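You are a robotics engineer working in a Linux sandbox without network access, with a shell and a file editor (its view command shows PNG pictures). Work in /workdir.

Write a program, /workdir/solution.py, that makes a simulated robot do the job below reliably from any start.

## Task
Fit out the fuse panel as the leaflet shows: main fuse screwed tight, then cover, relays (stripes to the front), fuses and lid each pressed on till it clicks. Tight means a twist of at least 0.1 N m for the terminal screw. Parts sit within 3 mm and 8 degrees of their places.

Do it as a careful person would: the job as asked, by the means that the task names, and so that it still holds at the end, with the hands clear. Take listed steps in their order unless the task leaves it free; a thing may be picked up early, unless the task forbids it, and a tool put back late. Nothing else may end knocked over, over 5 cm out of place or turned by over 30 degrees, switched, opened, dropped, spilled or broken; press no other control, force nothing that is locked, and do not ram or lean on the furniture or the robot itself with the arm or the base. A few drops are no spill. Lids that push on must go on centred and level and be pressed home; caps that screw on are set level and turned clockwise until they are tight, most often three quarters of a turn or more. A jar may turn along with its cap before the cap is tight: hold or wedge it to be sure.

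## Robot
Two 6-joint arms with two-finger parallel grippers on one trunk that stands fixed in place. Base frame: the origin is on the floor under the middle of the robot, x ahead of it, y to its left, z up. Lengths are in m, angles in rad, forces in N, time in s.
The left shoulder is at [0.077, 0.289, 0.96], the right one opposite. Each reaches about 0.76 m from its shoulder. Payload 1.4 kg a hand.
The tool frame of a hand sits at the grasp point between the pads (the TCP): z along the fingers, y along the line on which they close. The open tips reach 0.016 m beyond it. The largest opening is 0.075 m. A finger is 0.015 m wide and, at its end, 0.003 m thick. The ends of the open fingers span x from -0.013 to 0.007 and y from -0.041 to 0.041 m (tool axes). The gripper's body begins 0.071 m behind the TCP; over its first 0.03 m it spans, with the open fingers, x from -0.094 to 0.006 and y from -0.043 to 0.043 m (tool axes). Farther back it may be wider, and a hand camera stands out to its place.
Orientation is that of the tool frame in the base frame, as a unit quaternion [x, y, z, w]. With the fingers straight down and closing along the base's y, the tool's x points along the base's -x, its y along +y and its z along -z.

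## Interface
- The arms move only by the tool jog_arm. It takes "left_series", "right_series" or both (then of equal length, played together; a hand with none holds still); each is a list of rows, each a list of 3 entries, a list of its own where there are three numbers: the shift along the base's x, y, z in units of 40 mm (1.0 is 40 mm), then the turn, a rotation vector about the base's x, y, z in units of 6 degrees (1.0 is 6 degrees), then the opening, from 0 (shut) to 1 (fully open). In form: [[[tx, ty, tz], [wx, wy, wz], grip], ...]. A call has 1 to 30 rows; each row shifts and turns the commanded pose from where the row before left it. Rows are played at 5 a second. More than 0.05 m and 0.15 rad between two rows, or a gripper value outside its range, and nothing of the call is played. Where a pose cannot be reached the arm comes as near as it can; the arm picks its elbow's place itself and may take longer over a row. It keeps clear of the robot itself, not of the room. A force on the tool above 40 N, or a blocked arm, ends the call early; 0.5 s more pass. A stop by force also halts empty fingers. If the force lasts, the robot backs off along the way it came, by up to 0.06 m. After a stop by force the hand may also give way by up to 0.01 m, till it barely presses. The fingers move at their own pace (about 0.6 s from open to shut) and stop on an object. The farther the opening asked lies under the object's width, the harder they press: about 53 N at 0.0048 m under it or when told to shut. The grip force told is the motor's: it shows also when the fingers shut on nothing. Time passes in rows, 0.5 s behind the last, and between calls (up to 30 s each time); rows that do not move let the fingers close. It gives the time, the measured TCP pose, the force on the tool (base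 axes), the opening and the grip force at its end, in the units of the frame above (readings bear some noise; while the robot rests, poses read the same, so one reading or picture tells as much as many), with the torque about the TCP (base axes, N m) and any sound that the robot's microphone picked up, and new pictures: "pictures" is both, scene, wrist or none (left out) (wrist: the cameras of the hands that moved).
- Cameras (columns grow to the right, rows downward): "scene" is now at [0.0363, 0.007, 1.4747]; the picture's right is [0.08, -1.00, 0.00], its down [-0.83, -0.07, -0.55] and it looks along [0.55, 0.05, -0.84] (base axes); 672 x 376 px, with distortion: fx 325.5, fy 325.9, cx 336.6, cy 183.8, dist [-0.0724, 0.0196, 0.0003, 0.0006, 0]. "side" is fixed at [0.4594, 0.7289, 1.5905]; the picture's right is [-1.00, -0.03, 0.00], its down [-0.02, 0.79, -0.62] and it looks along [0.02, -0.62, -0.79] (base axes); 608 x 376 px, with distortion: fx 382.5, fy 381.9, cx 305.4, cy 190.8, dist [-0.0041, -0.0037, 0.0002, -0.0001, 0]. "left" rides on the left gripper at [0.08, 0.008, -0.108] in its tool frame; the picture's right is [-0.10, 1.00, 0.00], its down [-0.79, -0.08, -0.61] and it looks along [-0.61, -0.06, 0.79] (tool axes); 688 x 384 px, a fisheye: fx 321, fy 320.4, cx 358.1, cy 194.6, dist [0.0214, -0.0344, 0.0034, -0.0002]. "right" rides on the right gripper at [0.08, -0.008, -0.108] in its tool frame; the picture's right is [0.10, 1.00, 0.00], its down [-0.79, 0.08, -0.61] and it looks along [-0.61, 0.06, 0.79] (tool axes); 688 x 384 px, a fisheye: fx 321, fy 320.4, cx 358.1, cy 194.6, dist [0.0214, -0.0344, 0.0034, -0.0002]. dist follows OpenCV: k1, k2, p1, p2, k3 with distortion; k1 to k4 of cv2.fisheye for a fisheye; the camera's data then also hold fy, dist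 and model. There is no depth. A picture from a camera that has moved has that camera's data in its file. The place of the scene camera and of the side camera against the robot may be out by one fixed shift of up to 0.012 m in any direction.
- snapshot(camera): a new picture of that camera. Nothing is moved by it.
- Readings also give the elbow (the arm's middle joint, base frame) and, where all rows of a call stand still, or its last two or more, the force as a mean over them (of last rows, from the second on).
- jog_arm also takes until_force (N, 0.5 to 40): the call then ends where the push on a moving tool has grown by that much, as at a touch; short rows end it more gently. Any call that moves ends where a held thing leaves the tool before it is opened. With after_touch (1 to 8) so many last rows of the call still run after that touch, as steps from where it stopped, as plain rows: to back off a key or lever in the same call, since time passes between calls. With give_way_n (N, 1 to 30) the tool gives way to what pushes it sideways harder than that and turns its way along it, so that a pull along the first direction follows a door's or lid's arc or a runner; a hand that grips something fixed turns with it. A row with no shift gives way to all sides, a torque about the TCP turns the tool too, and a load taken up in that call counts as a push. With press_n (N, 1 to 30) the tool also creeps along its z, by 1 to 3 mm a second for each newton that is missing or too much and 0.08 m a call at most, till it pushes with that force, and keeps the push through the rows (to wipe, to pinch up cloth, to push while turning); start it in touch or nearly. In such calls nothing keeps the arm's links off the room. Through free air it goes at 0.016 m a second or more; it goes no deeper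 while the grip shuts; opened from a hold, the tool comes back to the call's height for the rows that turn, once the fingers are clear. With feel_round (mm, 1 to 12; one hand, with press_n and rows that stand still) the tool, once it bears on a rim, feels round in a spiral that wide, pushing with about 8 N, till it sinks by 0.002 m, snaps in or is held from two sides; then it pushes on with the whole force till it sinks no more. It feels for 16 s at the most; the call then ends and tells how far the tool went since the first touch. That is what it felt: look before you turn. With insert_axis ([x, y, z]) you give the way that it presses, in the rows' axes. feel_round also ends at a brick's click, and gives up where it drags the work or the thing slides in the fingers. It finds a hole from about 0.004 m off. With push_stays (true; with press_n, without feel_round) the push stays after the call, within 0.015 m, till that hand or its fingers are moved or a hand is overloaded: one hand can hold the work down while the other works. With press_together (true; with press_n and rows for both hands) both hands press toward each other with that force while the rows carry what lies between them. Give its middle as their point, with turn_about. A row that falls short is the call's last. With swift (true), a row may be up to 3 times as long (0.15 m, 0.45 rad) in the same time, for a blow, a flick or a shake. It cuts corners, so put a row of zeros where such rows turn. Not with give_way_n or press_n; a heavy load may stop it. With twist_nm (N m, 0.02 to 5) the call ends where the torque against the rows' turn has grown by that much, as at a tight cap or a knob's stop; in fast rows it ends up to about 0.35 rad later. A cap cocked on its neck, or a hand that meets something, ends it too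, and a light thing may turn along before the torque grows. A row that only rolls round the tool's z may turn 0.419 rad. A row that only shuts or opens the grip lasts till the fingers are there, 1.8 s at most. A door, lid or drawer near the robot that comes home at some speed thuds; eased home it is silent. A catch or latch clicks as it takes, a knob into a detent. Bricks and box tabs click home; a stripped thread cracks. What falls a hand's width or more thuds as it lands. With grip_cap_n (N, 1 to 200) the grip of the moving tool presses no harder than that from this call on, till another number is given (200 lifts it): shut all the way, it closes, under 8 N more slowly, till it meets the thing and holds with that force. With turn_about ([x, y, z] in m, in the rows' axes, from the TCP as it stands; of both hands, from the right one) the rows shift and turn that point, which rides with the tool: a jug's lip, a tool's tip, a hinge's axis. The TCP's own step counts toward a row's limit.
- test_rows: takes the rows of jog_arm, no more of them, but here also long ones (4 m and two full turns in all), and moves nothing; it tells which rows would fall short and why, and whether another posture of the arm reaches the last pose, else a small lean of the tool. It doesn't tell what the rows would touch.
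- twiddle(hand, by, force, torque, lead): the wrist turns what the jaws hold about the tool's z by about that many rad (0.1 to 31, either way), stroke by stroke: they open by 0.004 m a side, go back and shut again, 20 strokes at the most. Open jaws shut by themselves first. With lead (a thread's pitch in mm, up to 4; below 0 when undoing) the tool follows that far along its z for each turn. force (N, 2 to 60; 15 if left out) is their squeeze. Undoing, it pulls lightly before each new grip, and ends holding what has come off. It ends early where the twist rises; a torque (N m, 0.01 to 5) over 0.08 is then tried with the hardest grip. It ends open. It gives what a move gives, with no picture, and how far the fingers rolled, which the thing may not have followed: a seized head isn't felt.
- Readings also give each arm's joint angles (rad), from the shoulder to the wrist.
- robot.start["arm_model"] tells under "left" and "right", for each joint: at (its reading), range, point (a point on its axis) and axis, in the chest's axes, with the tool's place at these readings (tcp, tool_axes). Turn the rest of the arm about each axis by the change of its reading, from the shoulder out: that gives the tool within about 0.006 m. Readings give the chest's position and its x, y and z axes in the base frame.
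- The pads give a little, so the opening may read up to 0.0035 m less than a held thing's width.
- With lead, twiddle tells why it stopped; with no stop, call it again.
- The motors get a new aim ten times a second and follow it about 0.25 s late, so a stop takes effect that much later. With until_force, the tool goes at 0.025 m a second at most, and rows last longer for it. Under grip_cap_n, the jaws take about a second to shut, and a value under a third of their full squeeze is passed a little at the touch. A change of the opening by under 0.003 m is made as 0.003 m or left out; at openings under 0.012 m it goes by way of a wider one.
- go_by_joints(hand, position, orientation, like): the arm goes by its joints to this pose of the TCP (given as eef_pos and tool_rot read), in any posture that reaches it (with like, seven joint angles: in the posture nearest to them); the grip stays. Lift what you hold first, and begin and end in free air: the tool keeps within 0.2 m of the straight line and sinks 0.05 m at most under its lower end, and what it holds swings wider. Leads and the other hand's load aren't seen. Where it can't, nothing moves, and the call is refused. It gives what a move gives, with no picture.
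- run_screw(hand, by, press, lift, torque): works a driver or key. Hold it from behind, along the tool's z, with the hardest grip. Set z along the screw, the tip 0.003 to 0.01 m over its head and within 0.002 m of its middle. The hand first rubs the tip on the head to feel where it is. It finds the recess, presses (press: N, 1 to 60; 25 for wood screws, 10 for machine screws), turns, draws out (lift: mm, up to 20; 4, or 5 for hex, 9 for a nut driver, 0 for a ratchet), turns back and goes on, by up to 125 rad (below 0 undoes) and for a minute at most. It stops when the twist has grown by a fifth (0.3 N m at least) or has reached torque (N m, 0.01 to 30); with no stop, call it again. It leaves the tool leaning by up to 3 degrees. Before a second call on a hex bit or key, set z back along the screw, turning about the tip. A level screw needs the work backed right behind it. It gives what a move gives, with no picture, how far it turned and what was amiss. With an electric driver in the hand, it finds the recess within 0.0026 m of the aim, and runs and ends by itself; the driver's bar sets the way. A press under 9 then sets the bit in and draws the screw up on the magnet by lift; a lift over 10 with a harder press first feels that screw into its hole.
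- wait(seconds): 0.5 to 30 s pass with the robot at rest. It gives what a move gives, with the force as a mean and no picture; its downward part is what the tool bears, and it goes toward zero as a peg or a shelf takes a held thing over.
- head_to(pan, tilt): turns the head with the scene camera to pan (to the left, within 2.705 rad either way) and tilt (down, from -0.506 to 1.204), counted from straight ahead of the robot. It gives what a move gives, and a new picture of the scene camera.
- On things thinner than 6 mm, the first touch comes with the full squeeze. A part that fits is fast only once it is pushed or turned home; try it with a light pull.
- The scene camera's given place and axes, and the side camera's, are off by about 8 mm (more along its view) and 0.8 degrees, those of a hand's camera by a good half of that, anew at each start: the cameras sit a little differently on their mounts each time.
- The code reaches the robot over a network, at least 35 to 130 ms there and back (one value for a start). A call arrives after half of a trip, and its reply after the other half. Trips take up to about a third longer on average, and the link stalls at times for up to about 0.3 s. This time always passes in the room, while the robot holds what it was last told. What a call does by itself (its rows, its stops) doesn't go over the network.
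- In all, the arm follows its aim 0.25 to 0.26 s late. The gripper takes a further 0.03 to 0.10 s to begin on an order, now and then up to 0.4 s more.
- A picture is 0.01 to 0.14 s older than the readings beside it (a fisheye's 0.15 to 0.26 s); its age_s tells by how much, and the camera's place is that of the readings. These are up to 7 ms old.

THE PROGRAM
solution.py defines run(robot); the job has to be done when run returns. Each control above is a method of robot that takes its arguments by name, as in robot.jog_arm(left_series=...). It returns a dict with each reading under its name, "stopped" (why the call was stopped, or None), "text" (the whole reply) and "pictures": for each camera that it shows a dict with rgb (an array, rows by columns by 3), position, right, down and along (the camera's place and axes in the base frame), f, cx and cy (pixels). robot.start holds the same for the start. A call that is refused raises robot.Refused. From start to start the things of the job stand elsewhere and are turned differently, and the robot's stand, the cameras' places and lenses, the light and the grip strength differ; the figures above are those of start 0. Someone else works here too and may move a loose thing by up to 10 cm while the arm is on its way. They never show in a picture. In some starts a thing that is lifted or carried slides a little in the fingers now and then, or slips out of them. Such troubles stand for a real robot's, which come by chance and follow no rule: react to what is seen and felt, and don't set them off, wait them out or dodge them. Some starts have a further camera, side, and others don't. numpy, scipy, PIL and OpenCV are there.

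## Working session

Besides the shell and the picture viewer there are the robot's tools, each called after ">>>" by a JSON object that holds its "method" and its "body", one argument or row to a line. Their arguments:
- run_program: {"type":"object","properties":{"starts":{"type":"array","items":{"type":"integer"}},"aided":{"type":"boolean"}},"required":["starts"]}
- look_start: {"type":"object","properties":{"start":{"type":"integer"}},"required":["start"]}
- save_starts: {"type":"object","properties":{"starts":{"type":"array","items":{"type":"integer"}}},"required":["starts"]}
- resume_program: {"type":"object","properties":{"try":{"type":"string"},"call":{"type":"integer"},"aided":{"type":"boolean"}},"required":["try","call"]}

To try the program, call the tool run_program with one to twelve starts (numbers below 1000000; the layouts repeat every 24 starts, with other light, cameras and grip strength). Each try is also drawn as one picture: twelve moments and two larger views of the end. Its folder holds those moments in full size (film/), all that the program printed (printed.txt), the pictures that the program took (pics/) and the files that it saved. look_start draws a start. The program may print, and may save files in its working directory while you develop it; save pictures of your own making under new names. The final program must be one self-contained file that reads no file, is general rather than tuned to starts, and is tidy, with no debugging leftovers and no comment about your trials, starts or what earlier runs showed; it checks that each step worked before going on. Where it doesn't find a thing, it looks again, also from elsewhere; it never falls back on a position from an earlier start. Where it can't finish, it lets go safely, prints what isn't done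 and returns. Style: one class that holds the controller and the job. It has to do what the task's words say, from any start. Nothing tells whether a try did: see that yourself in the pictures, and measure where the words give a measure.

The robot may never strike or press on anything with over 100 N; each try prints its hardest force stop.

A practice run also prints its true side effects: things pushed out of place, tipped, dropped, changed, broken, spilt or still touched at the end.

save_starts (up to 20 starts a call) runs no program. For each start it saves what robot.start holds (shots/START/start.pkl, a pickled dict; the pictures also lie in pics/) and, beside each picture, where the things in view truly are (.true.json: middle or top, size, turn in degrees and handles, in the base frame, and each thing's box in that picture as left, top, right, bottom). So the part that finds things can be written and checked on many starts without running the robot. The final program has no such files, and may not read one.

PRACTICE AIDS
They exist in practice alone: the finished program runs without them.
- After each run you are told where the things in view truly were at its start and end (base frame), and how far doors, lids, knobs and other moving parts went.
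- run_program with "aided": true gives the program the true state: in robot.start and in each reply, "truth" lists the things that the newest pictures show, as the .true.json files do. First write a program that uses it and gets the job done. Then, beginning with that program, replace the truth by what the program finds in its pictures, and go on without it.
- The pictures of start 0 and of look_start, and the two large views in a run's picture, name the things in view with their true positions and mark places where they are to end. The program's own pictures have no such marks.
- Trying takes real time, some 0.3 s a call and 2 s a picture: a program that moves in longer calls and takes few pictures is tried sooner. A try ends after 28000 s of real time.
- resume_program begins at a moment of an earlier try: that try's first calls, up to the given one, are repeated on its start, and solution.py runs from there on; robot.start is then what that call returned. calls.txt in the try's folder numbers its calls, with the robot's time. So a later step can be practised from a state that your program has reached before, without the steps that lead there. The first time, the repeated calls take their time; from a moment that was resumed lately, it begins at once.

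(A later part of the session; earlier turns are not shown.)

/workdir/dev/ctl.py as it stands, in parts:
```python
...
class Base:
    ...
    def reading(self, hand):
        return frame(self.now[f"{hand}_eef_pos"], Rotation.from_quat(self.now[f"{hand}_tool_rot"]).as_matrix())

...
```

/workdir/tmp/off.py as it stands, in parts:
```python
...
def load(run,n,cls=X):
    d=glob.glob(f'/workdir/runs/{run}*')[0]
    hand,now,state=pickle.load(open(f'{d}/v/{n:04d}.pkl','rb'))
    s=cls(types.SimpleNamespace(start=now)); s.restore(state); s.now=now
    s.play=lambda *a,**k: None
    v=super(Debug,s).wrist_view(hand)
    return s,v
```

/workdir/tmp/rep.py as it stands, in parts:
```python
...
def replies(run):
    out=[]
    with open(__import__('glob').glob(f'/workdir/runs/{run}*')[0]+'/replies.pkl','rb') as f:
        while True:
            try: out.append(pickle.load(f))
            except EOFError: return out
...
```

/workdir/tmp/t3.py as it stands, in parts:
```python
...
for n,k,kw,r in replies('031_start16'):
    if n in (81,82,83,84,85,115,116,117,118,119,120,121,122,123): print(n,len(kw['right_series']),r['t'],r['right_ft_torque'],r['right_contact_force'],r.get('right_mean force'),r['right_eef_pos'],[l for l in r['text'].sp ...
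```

```bash
cd /workdir; sed -n '1,140p' runs/038_start38/dbg.txt | grep -vE "travel room|off seat" | cut -c1-170
```

```text
[0] ===== 0 getting ready 0.00 cpu 0.64
[1] survey panel [0.57 0.05] 0.00 0.64
[1] survey leaflet [0.81 0.10] -14.00 0.99
[1] survey stand [ 0.48 -0.32] -6.00 0.86
[1] survey fuse rack [0.47 0.29] 24.00 0.60
[1] survey relay rack [ 0.43 -0.16] -6.00 0.74
[1] survey tray [ 0.62 -0.16] -12.00 0.69
[1] survey cover [ 0.75 -0.32] -90.00 0.77
[1] survey lid [0.64 0.35] 6.00 0.79
[2] mount right 0.90 [-2.44 -2.12  5.67  3.33 -8.23 -4.54]
[3] mount right 0.96 [ -2.51  -2.09   5.69   4.69 -10.13  -3.46]
[4] mount left 0.95 [-1.06  3.92 -5.93 -1.14 -7.64  0.32]
[5] mount left 0.98 [-1.09  3.85 -5.99 -2.63 -8.63 -2.06]
[5] ===== 1 main fuse 9.00 cpu 3.73
[5] CHECKPOINT s1 call 5 t 9.00 real 22.82
[6] locate panel 0.91 320 [ 2.23 27.20 11.07] [ 3.45 -3.29 -3.72]
[7] locate panel 0.82 282 [-2.88 -0.98 -1.80] [-0.01  0.05 -0.04]
[8] locate panel 0.85 320 [-0.87  3.68  0.01] [0.42 0.23 0.16]
[9] locate panel 0.76 317 [-3.08 -0.79  0.49] [ 0.18 -0.21 -0.03]
[10] locate tray 0.32 109 [36.02 10.11  1.08] [ 0.02 -0.06 -0.50]
[11] locate tray 0.62 85 [ 1.26 -2.52 -1.13] [-0.05  0.05  0.41]
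[11] fit main fuse 0.73 133 [ 0.46  0.48 -0.25] [ 0.00 -0.02 -1.04]
[11] pick main fuse right tilt 30.00 heading -12.65 margin 0.63
[12] locate tray 0.70 182 [ 0.88  1.59 -0.96] [-0.20  0.05  0.24]
[12] fit main fuse 0.76 119 [ 0.59 -0.19 -0.06] [-0.05 -0.67  0.11]
[13] locate tray 0.62 157 [ 0.49 -0.05 -1.00] [-0.20 -0.01 -0.11]
[13] fit main fuse 0.67 86 [ 0.52 -0.16 -0.06] [-0.01  1.16  0.34]
[15] shut t 36.30 tip [  59.39 -214.33   -4.21] F [-2.32 -0.95  0.18] M [ 0.01 -0.02 -0.02] open 18.00 56.20
[15] hold main fuse [-1.05 -0.09 -0.00] [ 0.31 -0.09 -0.23]
[17] locate panel 0.84 335 [ 0.57 -1.68  0.62] [ 0.11 -0.05 -0.06]
[17] fit main fuse 0.61 59 [ 0.13 -0.30  1.13] [-0.02  0.02  0.04]
[17] fit main fuse 0.68 65 [-1.18 -0.62  1.69] [-0.05  1.48  0.01]
[18] locate panel 0.82 320 [ 0.34 -1.99 -0.36] [ 0.09  0.08 -0.03]
[18] fit main fuse 0.53 51 [ 0.03  0.10 -0.25] [ 0.00  0.03 -0.01]
[18] fit main fuse 0.61 60 [-3.63 -0.72  1.62] [-0.03  2.76  0.05]
[19] locate panel 0.78 303 [-0.67 -1.00 -1.57] [-0.04  0.14  0.04]
[19] peck [0.00 0.00] [0.00 0.00] [ 0.53  0.15 -0.54] ('truth-est', array([-5.70,  5.27,  1.92]), 'tilt', 0, 'est', np.float64(0.1))
[21] ===== 2 screw 0 46.10 cpu 10.15
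[21] CHECKPOINT s2 call 21 t 46.10 real 109.61
[21] pick screw 0 right tilt 30.00 heading -11.50 margin 0.67
[22] locate tray 0.60 154 [ 0.75  0.62 -0.59] [-0.12  0.01 -0.39]
[23] locate tray 0.48 144 [-0.31  0.54 -0.84] [-0.16  0.01 -0.15]
[23] locate tray 0.48 145 [-0.29  0.55 -0.85] [-0.16  0.01 -0.15]
[23] TROUBLE screw 0 the tray does not show where it should
[26] survey stand [ 0.48 -0.32] -6.00 0.85
[26] survey fuse rack [0.47 0.29] 24.00 0.60
[26] survey relay rack [ 0.43 -0.16] -6.00 0.75
[26] survey tray [ 0.62 -0.16] -12.00 0.85
[26] survey cover [ 0.75 -0.32] -90.00 0.77
[26] survey lid [0.64 0.35] 6.00 0.80
[27] locate tray 0.61 140 [-1.25 -1.56 -0.07] [-0.06 -0.01 -0.01]
[27] pick screw 0 right tilt 30.00 heading -11.90 margin 0.68
[28] locate tray 0.60 171 [2.13 0.61 0.65] [-0.06 -0.09 -0.11]
[29] locate tray 0.57 164 [-0.58  1.14 -0.48] [-0.16  0.03  0.29]
[31] shut t 71.50 tip [  70.00 -274.98   -2.88] F [-0.18 -0.45  0.69] M [0.00 0.03 0.02] open 9.60 55.50
[31] hold screw 0 [-0.05 -0.60  0.04] [-0.08 -0.04  0.39]
[33] locate panel 0.87 250 [-0.03 -1.89 -0.95] [-0.01  0.12 -0.06]
[34] locate panel 0.86 275 [ 0.88 -1.56  0.26] [ 0.06  0.06 -0.01]
[35] locate panel 0.82 261 [ 0.27 -0.57 -0.39] [ 0.05  0.10 -0.07]
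[35] peck [0.00 0.00] [0.00 0.00] [ 0.45 -0.03 -1.00] ('truth-est', array([-6.23,  5.30,  2.16]), 'tilt', 0, 'est', np.float64(0.6))
[36] start turn 24
[39] ===== 3 screw 1 84.30 cpu 16.63
[39] CHECKPOINT s3 call 39 t 84.30 real 207.24
[39] pick screw 1 right tilt 20.00 heading -11.72 margin 0.63
[40] locate tray 0.52 156 [-6.74 -1.07 -1.93] [-0.11  0.10  0.01]
[41] locate tray 0.39 109 [-1.30  2.45 -0.31] [-0.03 -0.00  1.27]
[41] locate tray 0.54 148 [5.55 0.64 0.38] [-0.12 -0.10  0.29]
[43] shut t 91.10 tip [  27.28 -266.16   -3.14] F [-0.77 -0.29  0.93] M [0.02 0.00 0.02] open 9.60 56.20
[43] hold screw 1 [-0.85  0.10 -0.31] [ 0.09 -0.09 -0.09]
[45] locate panel 0.86 385 [-0.23 -1.31 -0.09] [ 0.03  0.01 -0.19]
[46] locate panel 0.87 377 [-0.03 -0.87 -0.53] [ 0.05  0.01 -0.03]
[47] locate panel 0.82 349 [-0.46 -1.32 -2.07] [-0.10  0.13 -0.14]
[47] peck [0.00 0.00] [0.00 0.00] [-0.56  0.66  5.78] ('truth-est', array([-6.39,  6.80,  0.98]), 'tilt', 5, 'est', np.float64(0.6))
[48] locate panel 0.84 355 [-0.75 -0.41 -0.78] [-0.04  0.04 -0.02]
[48] peck [0.00 0.00] [ 0.39 -0.46] [ 0.66  0.14 -0.07] ('truth-est', array([-5.53,  5.50,  0.68]), 'tilt', 0, 'est', np.float64(0.1))
[49] start turn 24
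[52] ===== 4 tightening screw 0 106.50 cpu 19.36
[52] CHECKPOINT s4 call 52 t 106.50 real 283.84
[53] locate stand 0.73 95 [1.09 0.89 0.62] [-0.02 -0.11 15.37]
[53] fit driver 0.77 56 [ 0.66 -0.73  0.05] [0.73 0.70 6.81]
[53] fit driver 0.77 56 [ 0.63 -0.70  0.04] [0.74 0.72 6.89]
[53] fit driver 0.69 51 [ 0.40 -1.41  0.46] [  0.60   1.26 -24.25]
[53] pick driver right tilt 40.00 heading 16.17 margin 0.76
[54] locate stand 0.60 30 [ 3.01 -0.93  0.02] [-0.00 -0.00 -0.55]
[55] locate stand 0.78 82 [-3.59 -2.62  3.05] [-0.00 -0.19  0.22]
[57] shut t 127.80 tip [ -78.77 -372.58   36.08] F [-0.69 -0.08  0.35] M [ 0.00 -0.07  0.00] open 30.70 55.80
[57] hold driver [ 0.70 -0.08  0.79] [-0.20  0.12  0.05]
[58] strokes 112.00 from 73.19
[59] locate panel 0.66 216 [-0.27  1.64  2.98] [0.33 0.03 0.11]
[59] fit driver 0.53 61 [-1.10  0.05  0.64] [0.01 0.89 0.01]
[59] fit driver 0.71 83 [ 3.82  0.36 -2.50] [ 0.38 -0.87  0.05]
[59] SLID [ 1.16  4.77 -3.17] [ 1.79 -0.16  0.05]
[60] locate panel 0.63 225 [-0.39  0.96  1.89] [0.13 0.04 0.03]
[60] fit driver 0.69 81 [-0.07 -0.08 -0.02] [-0.03  0.07  0.01]
[60] fit driver 0.70 81 [ 0.18 -0.07 -0.34] [-0.08  0.50  0.04]
[60] locate panel 0.62 217 [-0.19  0.59  1.55] [ 0.05  0.02 -0.00]
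[60] fit driver 0.69 81 [-0.10 -0.02 -0.04] [-0.02  0.10  0.01]
[60] fit driver 0.70 81 [ 0.26  0.00 -0.32] [-0.05  0.42  0.04]
[61] locate panel 0.83 289 [-1.69  1.78  0.78] [0.11 0.10 0.17]
[61] fit driver 0.78 91 [-0.25  0.17 -0.05] [0.12 0.21 0.01]
[61] fit driver 0.79 92 [ 0.21  0.22 -0.28] [0.20 0.46 0.05]
[62] locate panel 0.28 17 [0.45 0.21 0.30] [ 0.03 -0.04 -0.02]
[62] locate panel 0.36 32 [4.33 3.37 2.59] [ 0.28 -0.35 -0.04]
[62] TROUBLE tightening screw 0 the panel does not show where it should
[62] strokes 112.00 from 77.19
[63] locate panel 0.25 77 [ 3.35 -0.39 -1.38] [-0.09 -0.32 -0.10]
[63] locate panel 0.48 158 [5.82 5.24 6.09] [ 0.76 -0.44 -0.24]
[63] TROUBLE tightening screw 0 the panel does not show where it should
```

View /workdir/runs/038_start38/film.png

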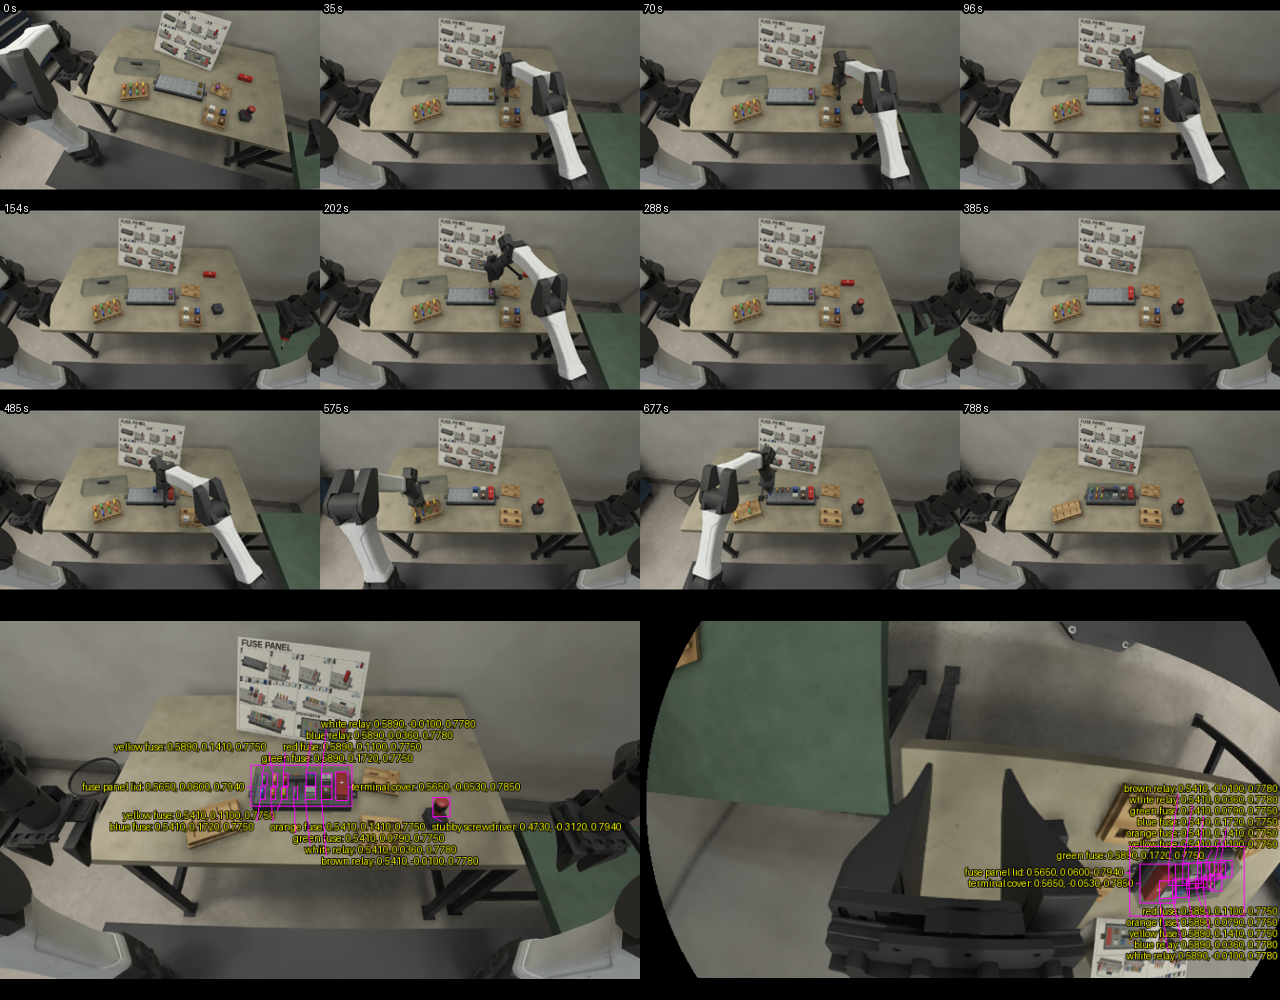

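```bash
cd /workdir; cat tmp/crop.py; cat tmp/off.py; python tmp/crop.py 038_start38 23 41 62 63 --cols 2; grep -E "^\[(91|10[7-9]|11[0-9]|14[0-9]|15[0-9])\]" runs/038_start38/dbg.txt | grep -vE "travel room|off seat|survey" | cut -c1-150
```

```text
import sys,cv2,numpy as np,glob
# usage: crop.py run n1 n2 ... [--box x0,y0,x1,y1] [--cols k] [--k zoom]
a=sys.argv[1:]; opt={'--box':'400,130,960,560','--cols':'2','--k':'1'}
for k in list(opt):
    if k in a: i=a.index(k); opt[k]=a[i+1]; del a[i:i+2]
run=glob.glob(f'/workdir/runs/{a[0]}*')[0]; x0,y0,x1,y1=map(int,opt['--box'].split(',')); c=int(opt['--cols']); k=float(opt['--k'])
ims=[]
for n in a[1:]:
    im=cv2.imread(f'{run}/v/{int(n):04d}.jpg')[y0:y1,x0:x1].copy(); im=cv2.resize(im,None,fx=k,fy=k,interpolation=cv2.INTER_AREA if k<1 else cv2.INTER_CUBIC); cv2.putText(im,n,(4,16),0,0.5,(0,255,255),1,cv2.LINE_AA); ims.append(im)
while len(ims)%c: ims.append(ims[0]*0)
cv2.imwrite('/workdir/tmp/a.png',np.vstack([np.hstack(ims[i:i+c]) for i in range(0,len(ims),c)]))
import sys,glob; sys.path.insert(0,'/workdir/dev')
from job import *
from hook import *
import types
class X(Debug,Job):
    def note(s,*w):
        if s.verbose: print(*[fmt(x) for x in w])
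    def shown(s,*a,**k): pass
def load(run,n,cls=X):
    d=glob.glob(f'/workdir/runs/{run}*')[0]
    hand,now,state=pickle.load(open(f'{d}/v/{n:04d}.pkl','rb'))
    s=cls(types.SimpleNamespace(start=now)); s.restore(state); s.now=now
    s.play=lambda *a,**k: None
    v=super(Debug,s).wrist_view(hand)
    return s,v
[91] locate panel 0.0909 28 [0.36 1.12 1.02] [ 0.09 -0.04  0.03]
[91] locate panel 0.0909 28 [0.36 1.12 1.02] [ 0.09 -0.04  0.03]
[91] TROUBLE tightening screw 1 the panel does not show where it should
[91] strokes 128.00 from 75.39
[107] locate cover 0.41 50 [57.47  6.31  0.55] [ 0.06 -0.05 -2.06]
[108] locate cover 0.77 116 [ 7.50 -0.06 -0.54] [ 0.04  0.01 -4.12]
[108] pick cover right tilt 57.00 heading 35.88 margin 0.30
[109] locate cover 0.39 52 [-50.33  30.45   1.04] [ 0.01 -0.05  2.63]
[109] TROUBLE cover the cover does not show where it should
[113] locate cover 0.85 106 [ 6.13 -1.22 -0.99] [-0.01 -0.00 -0.51]
[113] pick cover right tilt 57.00 heading 59.49 margin 0.47
[114] locate cover 0.82 123 [2.77 3.44 0.97] [-0.20 -0.15  0.32]
[115] locate cover 0.75 112 [0.37 1.90 0.88] [-0.34 -0.10  0.06]
[117] shut t 308.90 tip [ 112.66 -347.58   -3.84] F [ 0.21 -0.36  1.22] M [-0.11  0.07 -0.06] open 28.30 53.10
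[117] hold cover [-0.29 -0.46  0.40] [-0.18 -0.41 -0.27]
[141] locate panel 0.78 355 [-8.82  9.46 -5.53] [ 1.35  0.83 -3.36]
[142] locate panel 0.78 320 [ 0.05 -0.79 -0.07] [ 0.04 -0.49 -0.13]
[143] locate panel 0.84 277 [-2.14 -2.14  0.02] [-0.18  0.24 -0.21]
[144] locate panel 0.73 323 [-0.44 -2.62  1.12] [ 0.00  0.03 -0.14]
[145] locate relay rack 0.54 230 [ 2.19 -2.29  2.81] [-0.23 -0.31  0.32]
[146] locate relay rack 0.50 228 [0.57 1.33 0.72] [-0.06  0.05  0.13]
[146] locate relay rack 0.50 228 [0.57 1.33 0.72] [-0.06  0.05  0.13]
[146] TROUBLE relay 0 the relay rack does not show where it should
[150] locate relay rack 0.73 506 [-0.88  1.44 -2.32] [ 0.04  0.17 -0.13]
[150] pick relay 01 left tilt 55.00 heading -94.88 margin 0.55
[152] locate relay rack 0.55 242 [ 0.89 -1.04  1.08] [ 0.01 -0.14  0.11]
[153] locate relay rack 0.50 231 [-0.16  0.37  0.49] [-0.04  0.14  0.15]
[153] locate relay rack 0.50 231 [-0.16  0.37  0.49] [-0.04  0.14  0.15]
[153] TROUBLE relay 0 the relay rack does not show where it should
[157] locate relay rack 0.73 502 [ 0.37  1.45 -2.17] [ 0.05  0.05 -0.13]
[157] pick relay 01 left tilt 55.00 heading -94.94 margin 0.55
[159] locate relay rack 0.57 244 [-0.21 -1.32  0.70] [ 0.03 -0.04  0.17]
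```

View /workdir/tmp/a.png

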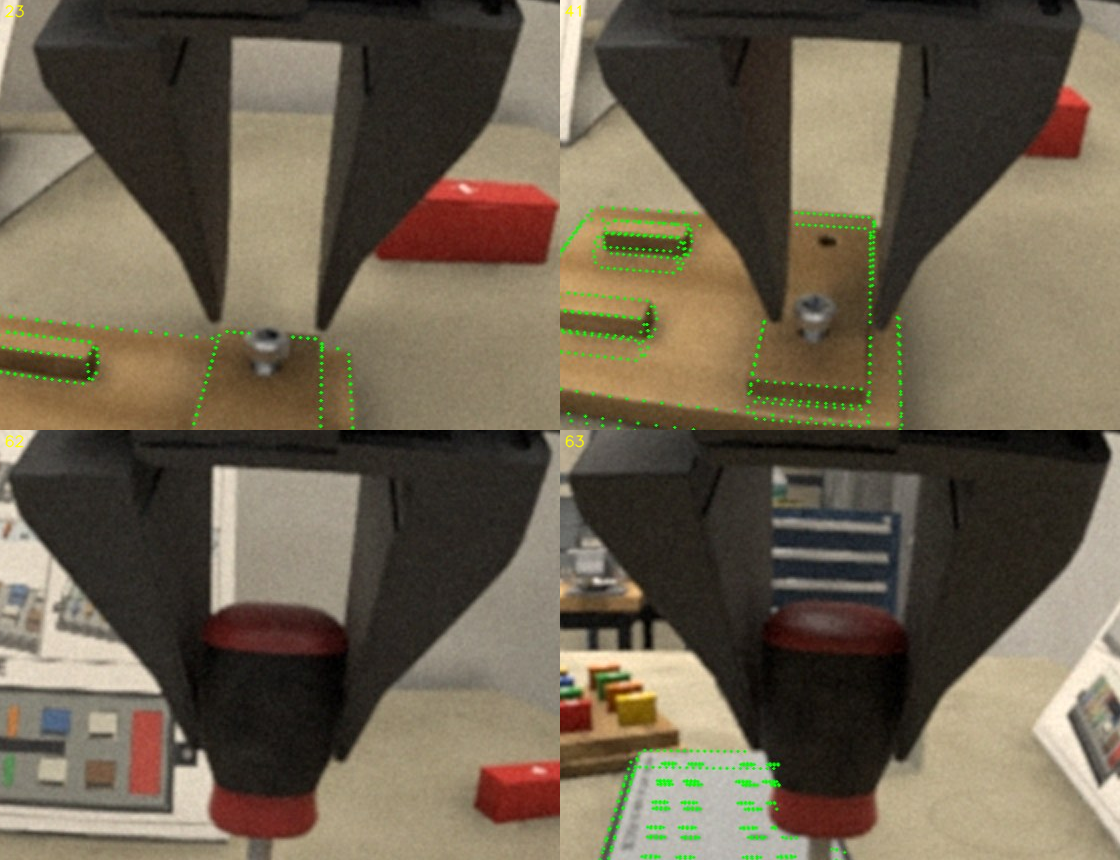

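```bash
cd /workdir; python tmp/crop.py 038_start38 62 63 91 109 146 107 --cols 2 --box 0,0,1376,768 --k 0.6
```

```text
(no output)
```

View /workdir/tmp/a.png

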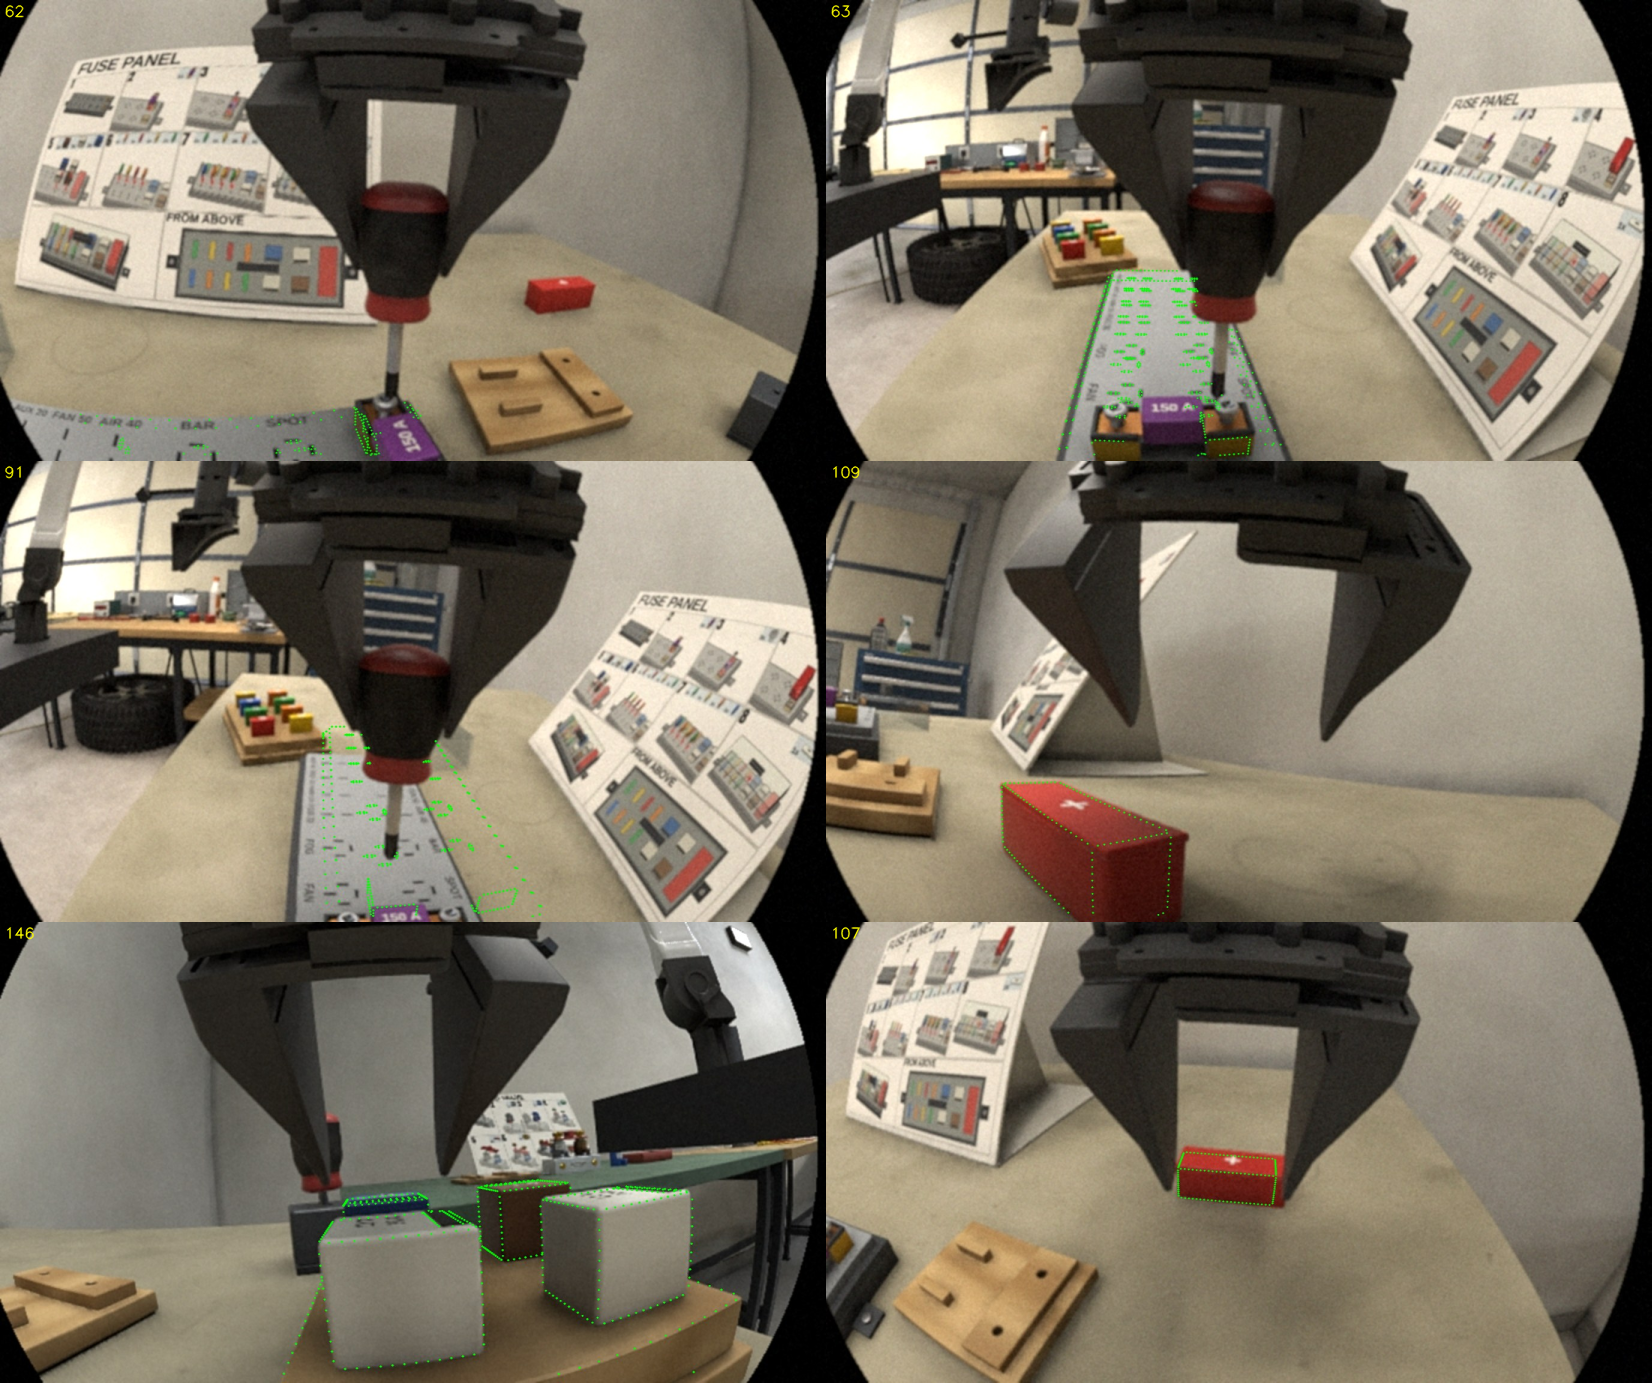

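```bash
cd /workdir/tmp; cat rep.py; python - <<'E'
from off import *
from rep import *
R={r[0]:r for r in replies('038_start38')}
for n in (10,11,12,22,40,59,62,63,91,92,107,108,109,145,146):
    s,v=load('038',n); k=R[n]; kw=k[2]; h=v.hand
    rows=kw.get(h+'_series')
    print(n,h,'rows',len(rows),'dt',round(k[3]['t']-R[n-1][3]['t'],2),'age',s.now['pictures'][h].get('age_s'),'aim-read',gap(s.reading(h),s.aim[h])[:3]*1e3,gap(s.reading(h),s.aim[h])[3:]/DEG,'last rows',[ (np.round(np.linalg.norm(r[0])*40).item(),np.round(np.linalg.norm(r[1])*6).item()) for r in rows[-4:]], k[3]['text'][:0])
print(R[91][3]['text'])
E
```

```text
import sys; sys.path.insert(0,'/workdir/dev')
from hook import *
def replies(run):
    out=[]
    with open(__import__('glob').glob(f'/workdir/runs/{run}*')[0]+'/replies.pkl','rb') as f:
        while True:
            try: out.append(pickle.load(f))
            except EOFError: return out
def rd(r,h): return frame(r[f"{h}_eef_pos"], Rotation.from_quat(r[f"{h}_tool_rot"]).as_matrix())
10 right rows 7 dt 2.3 age 0.185 aim-read [-1.26 -0.53 -3.04] [-0.04  0.39  0.11] last rows [(36.0, 4.0), (36.0, 4.0), (36.0, 4.0), (0.0, 0.0)] 
11 right rows 4 dt 1.8 age 0.183 aim-read [-0.13  0.31  2.13] [ 0.34 -0.62  0.39] last rows [(10.0, 7.0), (10.0, 7.0), (10.0, 7.0), (0.0, 0.0)] 
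12 right rows 8 dt 2.8 age 0.189 aim-read [0.64 1.28 0.93] [ 0.00  0.01 -0.65] last rows [(12.0, 7.0), (11.0, 7.0), (11.0, 7.0), (0.0, 0.0)] 
22 right rows 10 dt 3.6 age 0.188 aim-read [ 0.28  0.12 -0.76] [ 0.23 -0.16 -0.04] last rows [(31.0, 2.0), (15.0, 0.0), (15.0, 0.0), (0.0, 0.0)] 
40 right rows 6 dt 2.5 age 0.185 aim-read [1.45 1.68 3.84] [ 0.45 -0.41  0.42] last rows [(33.0, 3.0), (32.0, 3.0), (32.0, 3.0), (0.0, 0.0)] 
59 right rows 13 dt 4.4 age 0.187 aim-read [-1.10  0.05 -2.32] [0.09 0.12 0.28] last rows [(34.0, 6.0), (34.0, 6.0), (5.0, 0.0), (0.0, 0.0)] 
62 right rows 11 dt 3.2 age 0.188 aim-read [-0.03  0.01  1.10] [ 0.65 -0.09 -0.55] last rows [(1.0, 4.0), (1.0, 4.0), (1.0, 6.0), (0.0, 0.0)] 
63 right rows 16 dt 5.2 age 0.189 aim-read [-0.23  0.58  2.32] [-0.24  0.02  0.51] last rows [(1.0, 7.0), (1.0, 7.0), (1.0, 7.0), (0.0, 0.0)] 
91 right rows 6 dt 2.2 age 0.181 aim-read [2.32 1.68 2.65] [ 0.73 -0.68 -0.28] last rows [(21.0, 0.0), (31.0, 0.0), (12.0, 0.0), (0.0, 0.0)] 
92 right rows 2 dt 2.6 age 0.18 aim-read [0.12 0.68 1.25] [ 0.14  0.06 -0.15] last rows [(2.0, 1.0), (0.0, 0.0)] 
107 right rows 8 dt 2.4 age 0.169 aim-read [ 0.72 -0.10  1.02] [ 0.08 -0.01 -0.28] last rows [(21.0, 4.0), (17.0, 4.0), (14.0, 4.0), (0.0, 0.0)] 
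108 right rows 4 dt 1.8 age 0.18 aim-read [1.23 0.24 0.92] [-0.07 -0.31  0.24] last rows [(10.0, 7.0), (11.0, 7.0), (11.0, 7.0), (0.0, 0.0)] 
109 right rows 6 dt 7.1 age 0.172 aim-read [-1.65 -0.67 -3.72] [-0.03  0.09 -0.13] last rows [(25.0, 6.0), (22.0, 7.0), (19.0, 7.0), (0.0, 0.0)] 
145 left rows 14 dt 4.0 age 0.221 aim-read [-0.06  1.22 -1.73] [ 0.17 -0.22  0.21] last rows [(27.0, 7.0), (27.0, 7.0), (14.0, 0.0), (0.0, 0.0)] 
146 left rows 2 dt 1.6 age 0.208 aim-read [ 0.57  0.44 -2.22] [0.29 0.06 0.14] last rows [(17.0, 1.0), (0.0, 0.0)] 
t: 232.4
left_eef_pos: [0.2699, 0.454, 0.9728]
left_tool_rot: [-0.001, 1.0, 0.004, 0.0]
left_contact_force: [0.3, -0.6, 0.4]
left_ft_torque: [0.01, -0.02, -0.01]
left_opening: 0.0401
left_finger_force: 0.1
left_joint angles: [-0.541, 0.089, 0.0, 1.759, 1.286, 1.578, -0.539]
left_elbow: [0.0971, 0.3219, 1.2229]
right_eef_pos: [0.5362, -0.0443, 0.8939]
right_tool_rot: [-0.562, 0.756, 0.181, 0.282]
right_contact_force: [3.3, 1.2, -0.3]
right_ft_torque: [-0.02, 0.02, 0.0]
right_opening: 0.0336
right_finger_force: 55.1
right_joint angles: [0.401, 0.757, 0.0, 1.203, 0.67, 1.098, -0.75]
right_elbow: [0.245, -0.2209, 1.152]
right joints allow a turn about the tool's z of: [2.793, -1.222]
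chest position: [0.0001, 0.0001, 0.9602]
chest axes: [[1.0, 0.0, 0.0], [0.0, 1.0, 0.0], [0.0, 0.0, 1.0]]
head pan, tilt: [0.0, 0.949]
```

```bash
cd /workdir; python tmp/crop.py 038_start38 89 91 92 93 --cols 2 --box 0,0,1376,768 --k 0.5;  grep -E "^\[(8[0-9]|9[0-9])\]" runs/038_start38/dbg.txt | grep -vE "off seat|survey" | cut -c1-150
```

```text
[80] locate panel 0.65 213 [2.21 1.46 2.97] [ 0.23 -0.16 -0.08]
[80] fit driver 0.46 70 [0.09 0.40 0.15] [ 0.28 -0.08  0.00]
[80] fit driver 0.68 101 [ 3.43  0.89 -1.61] [ 0.77 -2.79  0.06]
[80] SLID [ 0.41  3.36 -1.75] [ 2.74 -0.23  0.07]
[81] locate panel 0.64 219 [-1.31  0.77 -0.02] [-0.16  0.15  0.15]
[81] fit driver 0.70 103 [0.20 0.03 0.00] [ 0.05 -0.15 -0.00]
[81] fit driver 0.69 102 [ 0.21  0.04 -0.00] [ 0.06 -0.15 -0.03]
[81] locate panel 0.64 218 [-1.11  0.66 -0.03] [-0.15  0.12  0.14]
[81] fit driver 0.70 103 [0.01 0.01 0.00] [ 0.02 -0.01 -0.01]
[81] fit driver 0.70 103 [0.01 0.02 0.00] [ 0.02 -0.00 -0.03]
[82] locate panel 0.84 305 [-1.64  1.31  0.88] [0.08 0.11 0.16]
[82] fit driver 0.73 107 [-0.13  0.13  0.05] [ 0.12  0.09 -0.00]
[82] fit driver 0.74 107 [-0.21  0.15  0.11] [ 0.14  0.02 -0.02]
[83] locate panel 0.69 52 [1.08 1.87 1.54] [ 0.21 -0.08 -0.04]
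[83] fit driver 0.72 106 [-0.11  0.03 -0.02] [-0.00  0.06 -0.00]
[83] fit driver 0.71 103 [-0.18  0.02  0.07] [-0.01 -0.05  0.01]
[84] locate panel 0.67 242 [-0.74  1.93  1.45] [0.05 0.08 0.08]
[84] fit driver 0.69 101 [-0.06 -0.13 -0.04] [-0.09  0.04 -0.02]
[84] fit driver 0.68 99 [ 0.23 -0.11 -0.38] [-0.05  0.38 -0.02]
[84] hover 0 [ 0.52 -1.08  0.46] tilt 37.20 [(-109.0, 0.795), (-110.0, 0.795)]
[85] turned 98.00 twist -0.0384 3.01
[86] locate panel 0.64 208 [-0.08  2.19  1.64] [0.08 0.07 0.09]
[86] fit driver 0.63 92 [-0.19 -0.01  0.04] [ 0.02  0.13 -0.00]
[86] fit driver 0.62 90 [-0.29 -0.00  0.22] [ 0.05 -0.12  0.00]
[86] hover 1 [-0.07  2.53  1.61] tilt 37.33 [(-109.0, 0.795), (161.0, 0.795)]
[87] locate panel 0.64 216 [-0.16  0.26  0.09] [-0.10  0.01 -0.03]
[87] fit driver 0.69 100 [-0.26 -0.09  0.03] [-0.05  0.20 -0.01]
[87] fit driver 0.72 105 [-0.10 -0.10 -0.15] [-0.08  0.40 -0.06]
[87] hover 1 [-0.42  3.24  1.36] tilt 37.53 [(-109.0, 0.795), (161.0, 0.795)]
[88] locate panel 0.66 226 [ 0.29 -0.35  0.16] [-0.07  0.05 -0.13]
[88] fit driver 0.69 100 [ 0.06 -0.10  0.00] [-0.05 -0.05 -0.01]
[88] fit driver 0.70 101 [ 0.07 -0.10 -0.04] [-0.05  0.01 -0.04]
[88] hover 1 [0.44 1.41 1.40] tilt 37.48 [(-109.0, 0.795), (161.0, 0.795)]
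[89] turned 98.00 twist 0.0254 8.58
[90] ===== 5 tightening screw 1 230.20 cpu 56.38
[90] CHECKPOINT s5 call 90 t 230.20 real 676.19
[90] strokes 128.00 from 75.39
[90] travel room 29.79 lift 0.0300
[91] locate panel 0.0909 28 [0.36 1.12 1.02] [ 0.09 -0.04  0.03]
[91] locate panel 0.0909 28 [0.36 1.12 1.02] [ 0.09 -0.04  0.03]
[91] TROUBLE tightening screw 1 the panel does not show where it should
[91] strokes 128.00 from 75.39
[92] locate panel 0.70 216 [-1.75 -0.49 -1.19] [-0.19  0.16  0.04]
[92] fit driver 0.70 101 [-0.25  0.08 -0.04] [ 0.04  0.19 -0.00]
[92] fit driver 0.71 102 [-0.24  0.07 -0.08] [0.03 0.26 0.00]
[93] locate panel 0.67 213 [-1.51 -0.13 -1.33] [-0.12  0.19  0.03]
[93] fit driver 0.73 106 [-0.05 -0.04 -0.04] [-0.07  0.02 -0.01]
[93] fit driver 0.71 105 [ 0.09 -0.05 -0.20] [-0.11  0.23  0.00]
[93] locate panel 0.67 212 [-1.25 -0.06 -1.15] [-0.11  0.16  0.03]
[93] fit driver 0.71 103 [-0.04 -0.01  0.00] [-0.02  0.02 -0.00]
[93] fit driver 0.69 102 [ 0.16 -0.02 -0.19] [-0.05  0.25  0.00]
[94] locate panel 0.79 375 [-1.63  1.32 -0.05] [-0.02  0.12  0.21]
[94] fit driver 0.68 98 [-0.02  0.06 -0.03] [ 0.07  0.04 -0.00]
[94] fit driver 0.68 99 [ 0.06  0.08 -0.12] [ 0.09  0.15 -0.02]
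[95] locate panel 0.87 189 [-2.22  1.09 -0.07] [0.20 0.18 0.03]
[95] fit driver 0.72 105 [-0.14  0.01  0.01] [-0.02  0.09 -0.01]
[95] fit driver 0.71 103 [-0.28  0.01  0.19] [ 0.00 -0.14 -0.03]
[96] locate panel 0.65 205 [-1.19 -0.42 -1.57] [-0.11  0.15  0.00]
[96] fit driver 0.64 94 [ 0.02  0.01 -0.02] [ 0.00 -0.01 -0.01]
[96] fit driver 0.70 103 [ 0.39  0.00 -0.37] [-0.07  0.40  0.02]
[96] hover 0 [0.38 1.68 1.33] tilt 37.83 [(-109.0, 0.795), (153.0, 0.795)]
[97] turned 98.00 twist 0.0469 -0.0622
[98] locate panel 0.65 209 [-1.19 -0.23 -0.97] [-0.04  0.13  0.04]
[98] fit driver 0.68 99 [-0.11 -0.04 -0.09] [ 0.00  0.08 -0.00]
[98] fit driver 0.68 100 [ 0.17 -0.07 -0.51] [-0.09  0.58 -0.01]
[98] hover 1 [0.68 0.09 0.71] tilt 37.91 [(-126.0, 0.795), (153.0, 0.795)]
[99] turned 98.00 twist 0.0497 -2.52[ WARN:0@0.010] global loadsave.cpp:275 findDecoder imread_('/workdir/runs/038_start38/v/0089.jpg'): can't open/read file: check file path/integrity
Traceback (most recent call last):
  File "/workdir/tmp/crop.py", line 9, in <module>
    im=cv2.imread(f'{run}/v/{int(n):04d}.jpg')[y0:y1,x0:x1].copy(); im=cv2.resize(im,None,fx=k,fy=k,interpolation=cv2.INTER_AREA if k<1 else cv2.INTER_CUBIC); cv2.putText(im,n,(4,16),0,0.5,(0,255,255),1,cv2.LINE_AA); ims.append(im)
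       ~~~~~~~~~~~~~~~~~~~~~~~~~~~~~~~~~~~~~~~^^^^^^^^^^^^^
TypeError: 'NoneType' object is not subscriptable
```

View /workdir/tmp/a.png

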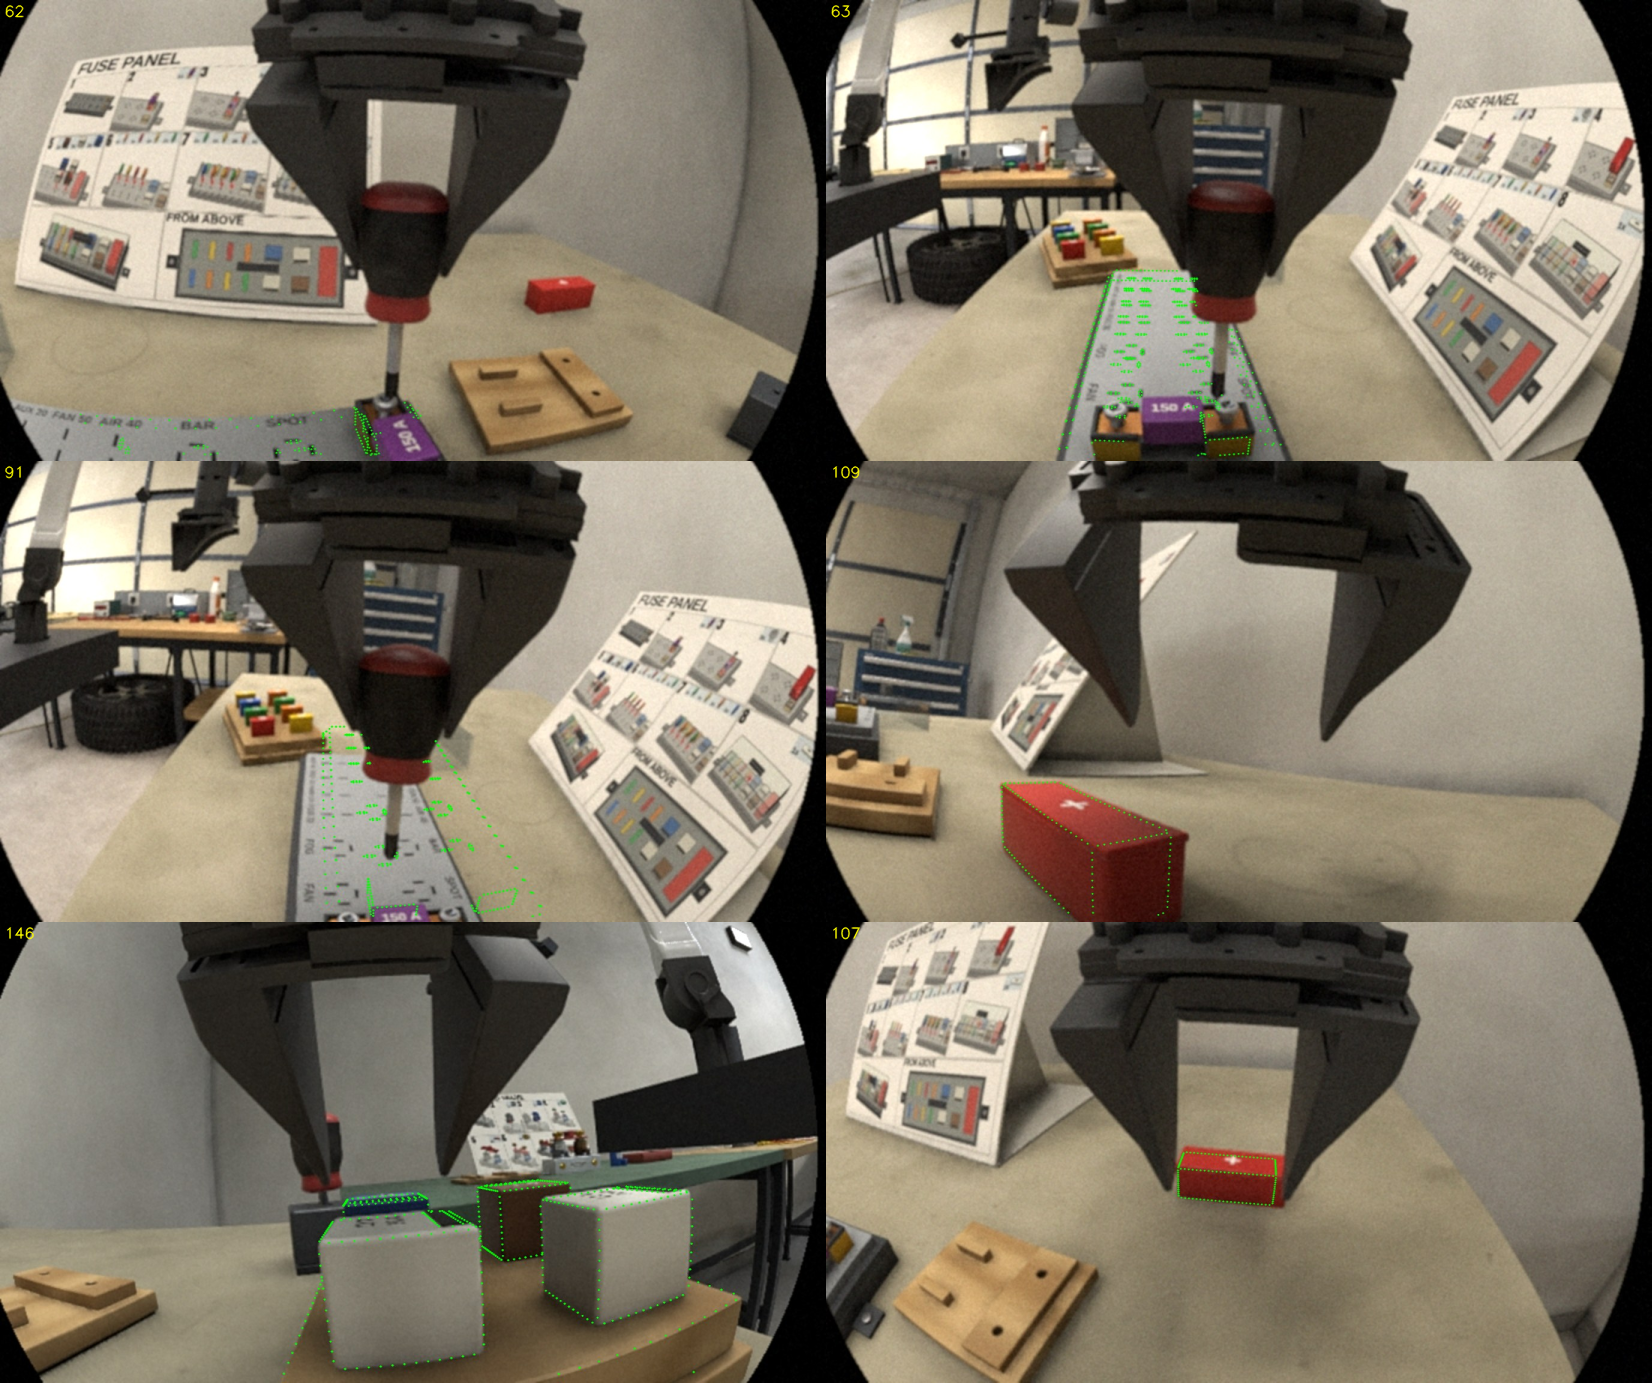

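```bash
cd /workdir; python tmp/crop.py 038_start38 91 92 107 108 --cols 2 --box 200,200,1176,768 --k 0.5; cd tmp; python - <<'E'
from rep import *
R={r[0]:r for r in replies('038_start38')}
for n in (90,91,92,106,107,108): print(n,R[n][3]['t'],R[n][3]['right_eef_pos'],R[n][3]['right_tool_rot'],[np.round(np.array(r[0])*40).tolist() for r in R[n][2]['right_series']][-6:])
E
```

```text
90 230.2 [0.5907, -0.0429, 0.8794] [-0.557, 0.757, 0.182, 0.287] [[-0.0, -2.0, -3.0], [-0.0, -1.0, -3.0], [0.0, -1.0, -3.0], [-0.0, -0.0, -2.0], [-0.0, -0.0, -2.0], [0.0, 0.0, 0.0]]
91 232.4 [0.5362, -0.0443, 0.8939] [-0.562, 0.756, 0.181, 0.282] [[0.0, 0.0, 15.0], [0.0, 0.0, 15.0], [-21.0, 3.0, 2.0], [-31.0, -2.0, -2.0], [0.0, -0.0, -12.0], [0.0, 0.0, 0.0]]
92 235.0 [0.5384, -0.0433, 0.8953] [-0.561, 0.754, 0.181, 0.29] [[1.0, 1.0, 2.0], [0.0, 0.0, 0.0]]
106 270.5 [0.4715, -0.3145, 0.8737] [-0.176, 0.916, 0.049, 0.357] [[0.0, -0.0, 8.0], [0.0, -0.0, 8.0], [0.0, -0.0, 8.0], [0.0, -0.0, 8.0], [0.0, -0.0, 8.0]]
107 272.9 [0.6412, -0.3123, 0.8719] [0.047, 0.965, -0.01, 0.256] [[29.0, -0.0, 2.0], [25.0, 1.0, -0.0], [21.0, 2.0, -3.0], [16.0, 2.0, -5.0], [12.0, 3.0, -6.0], [0.0, 0.0, 0.0]]
108 274.7 [0.6399, -0.3131, 0.903] [-0.119, 0.95, 0.029, 0.289] [[-0.0, -0.0, 10.0], [-0.0, -0.0, 11.0], [0.0, -0.0, 11.0], [0.0, 0.0, 0.0]]
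```

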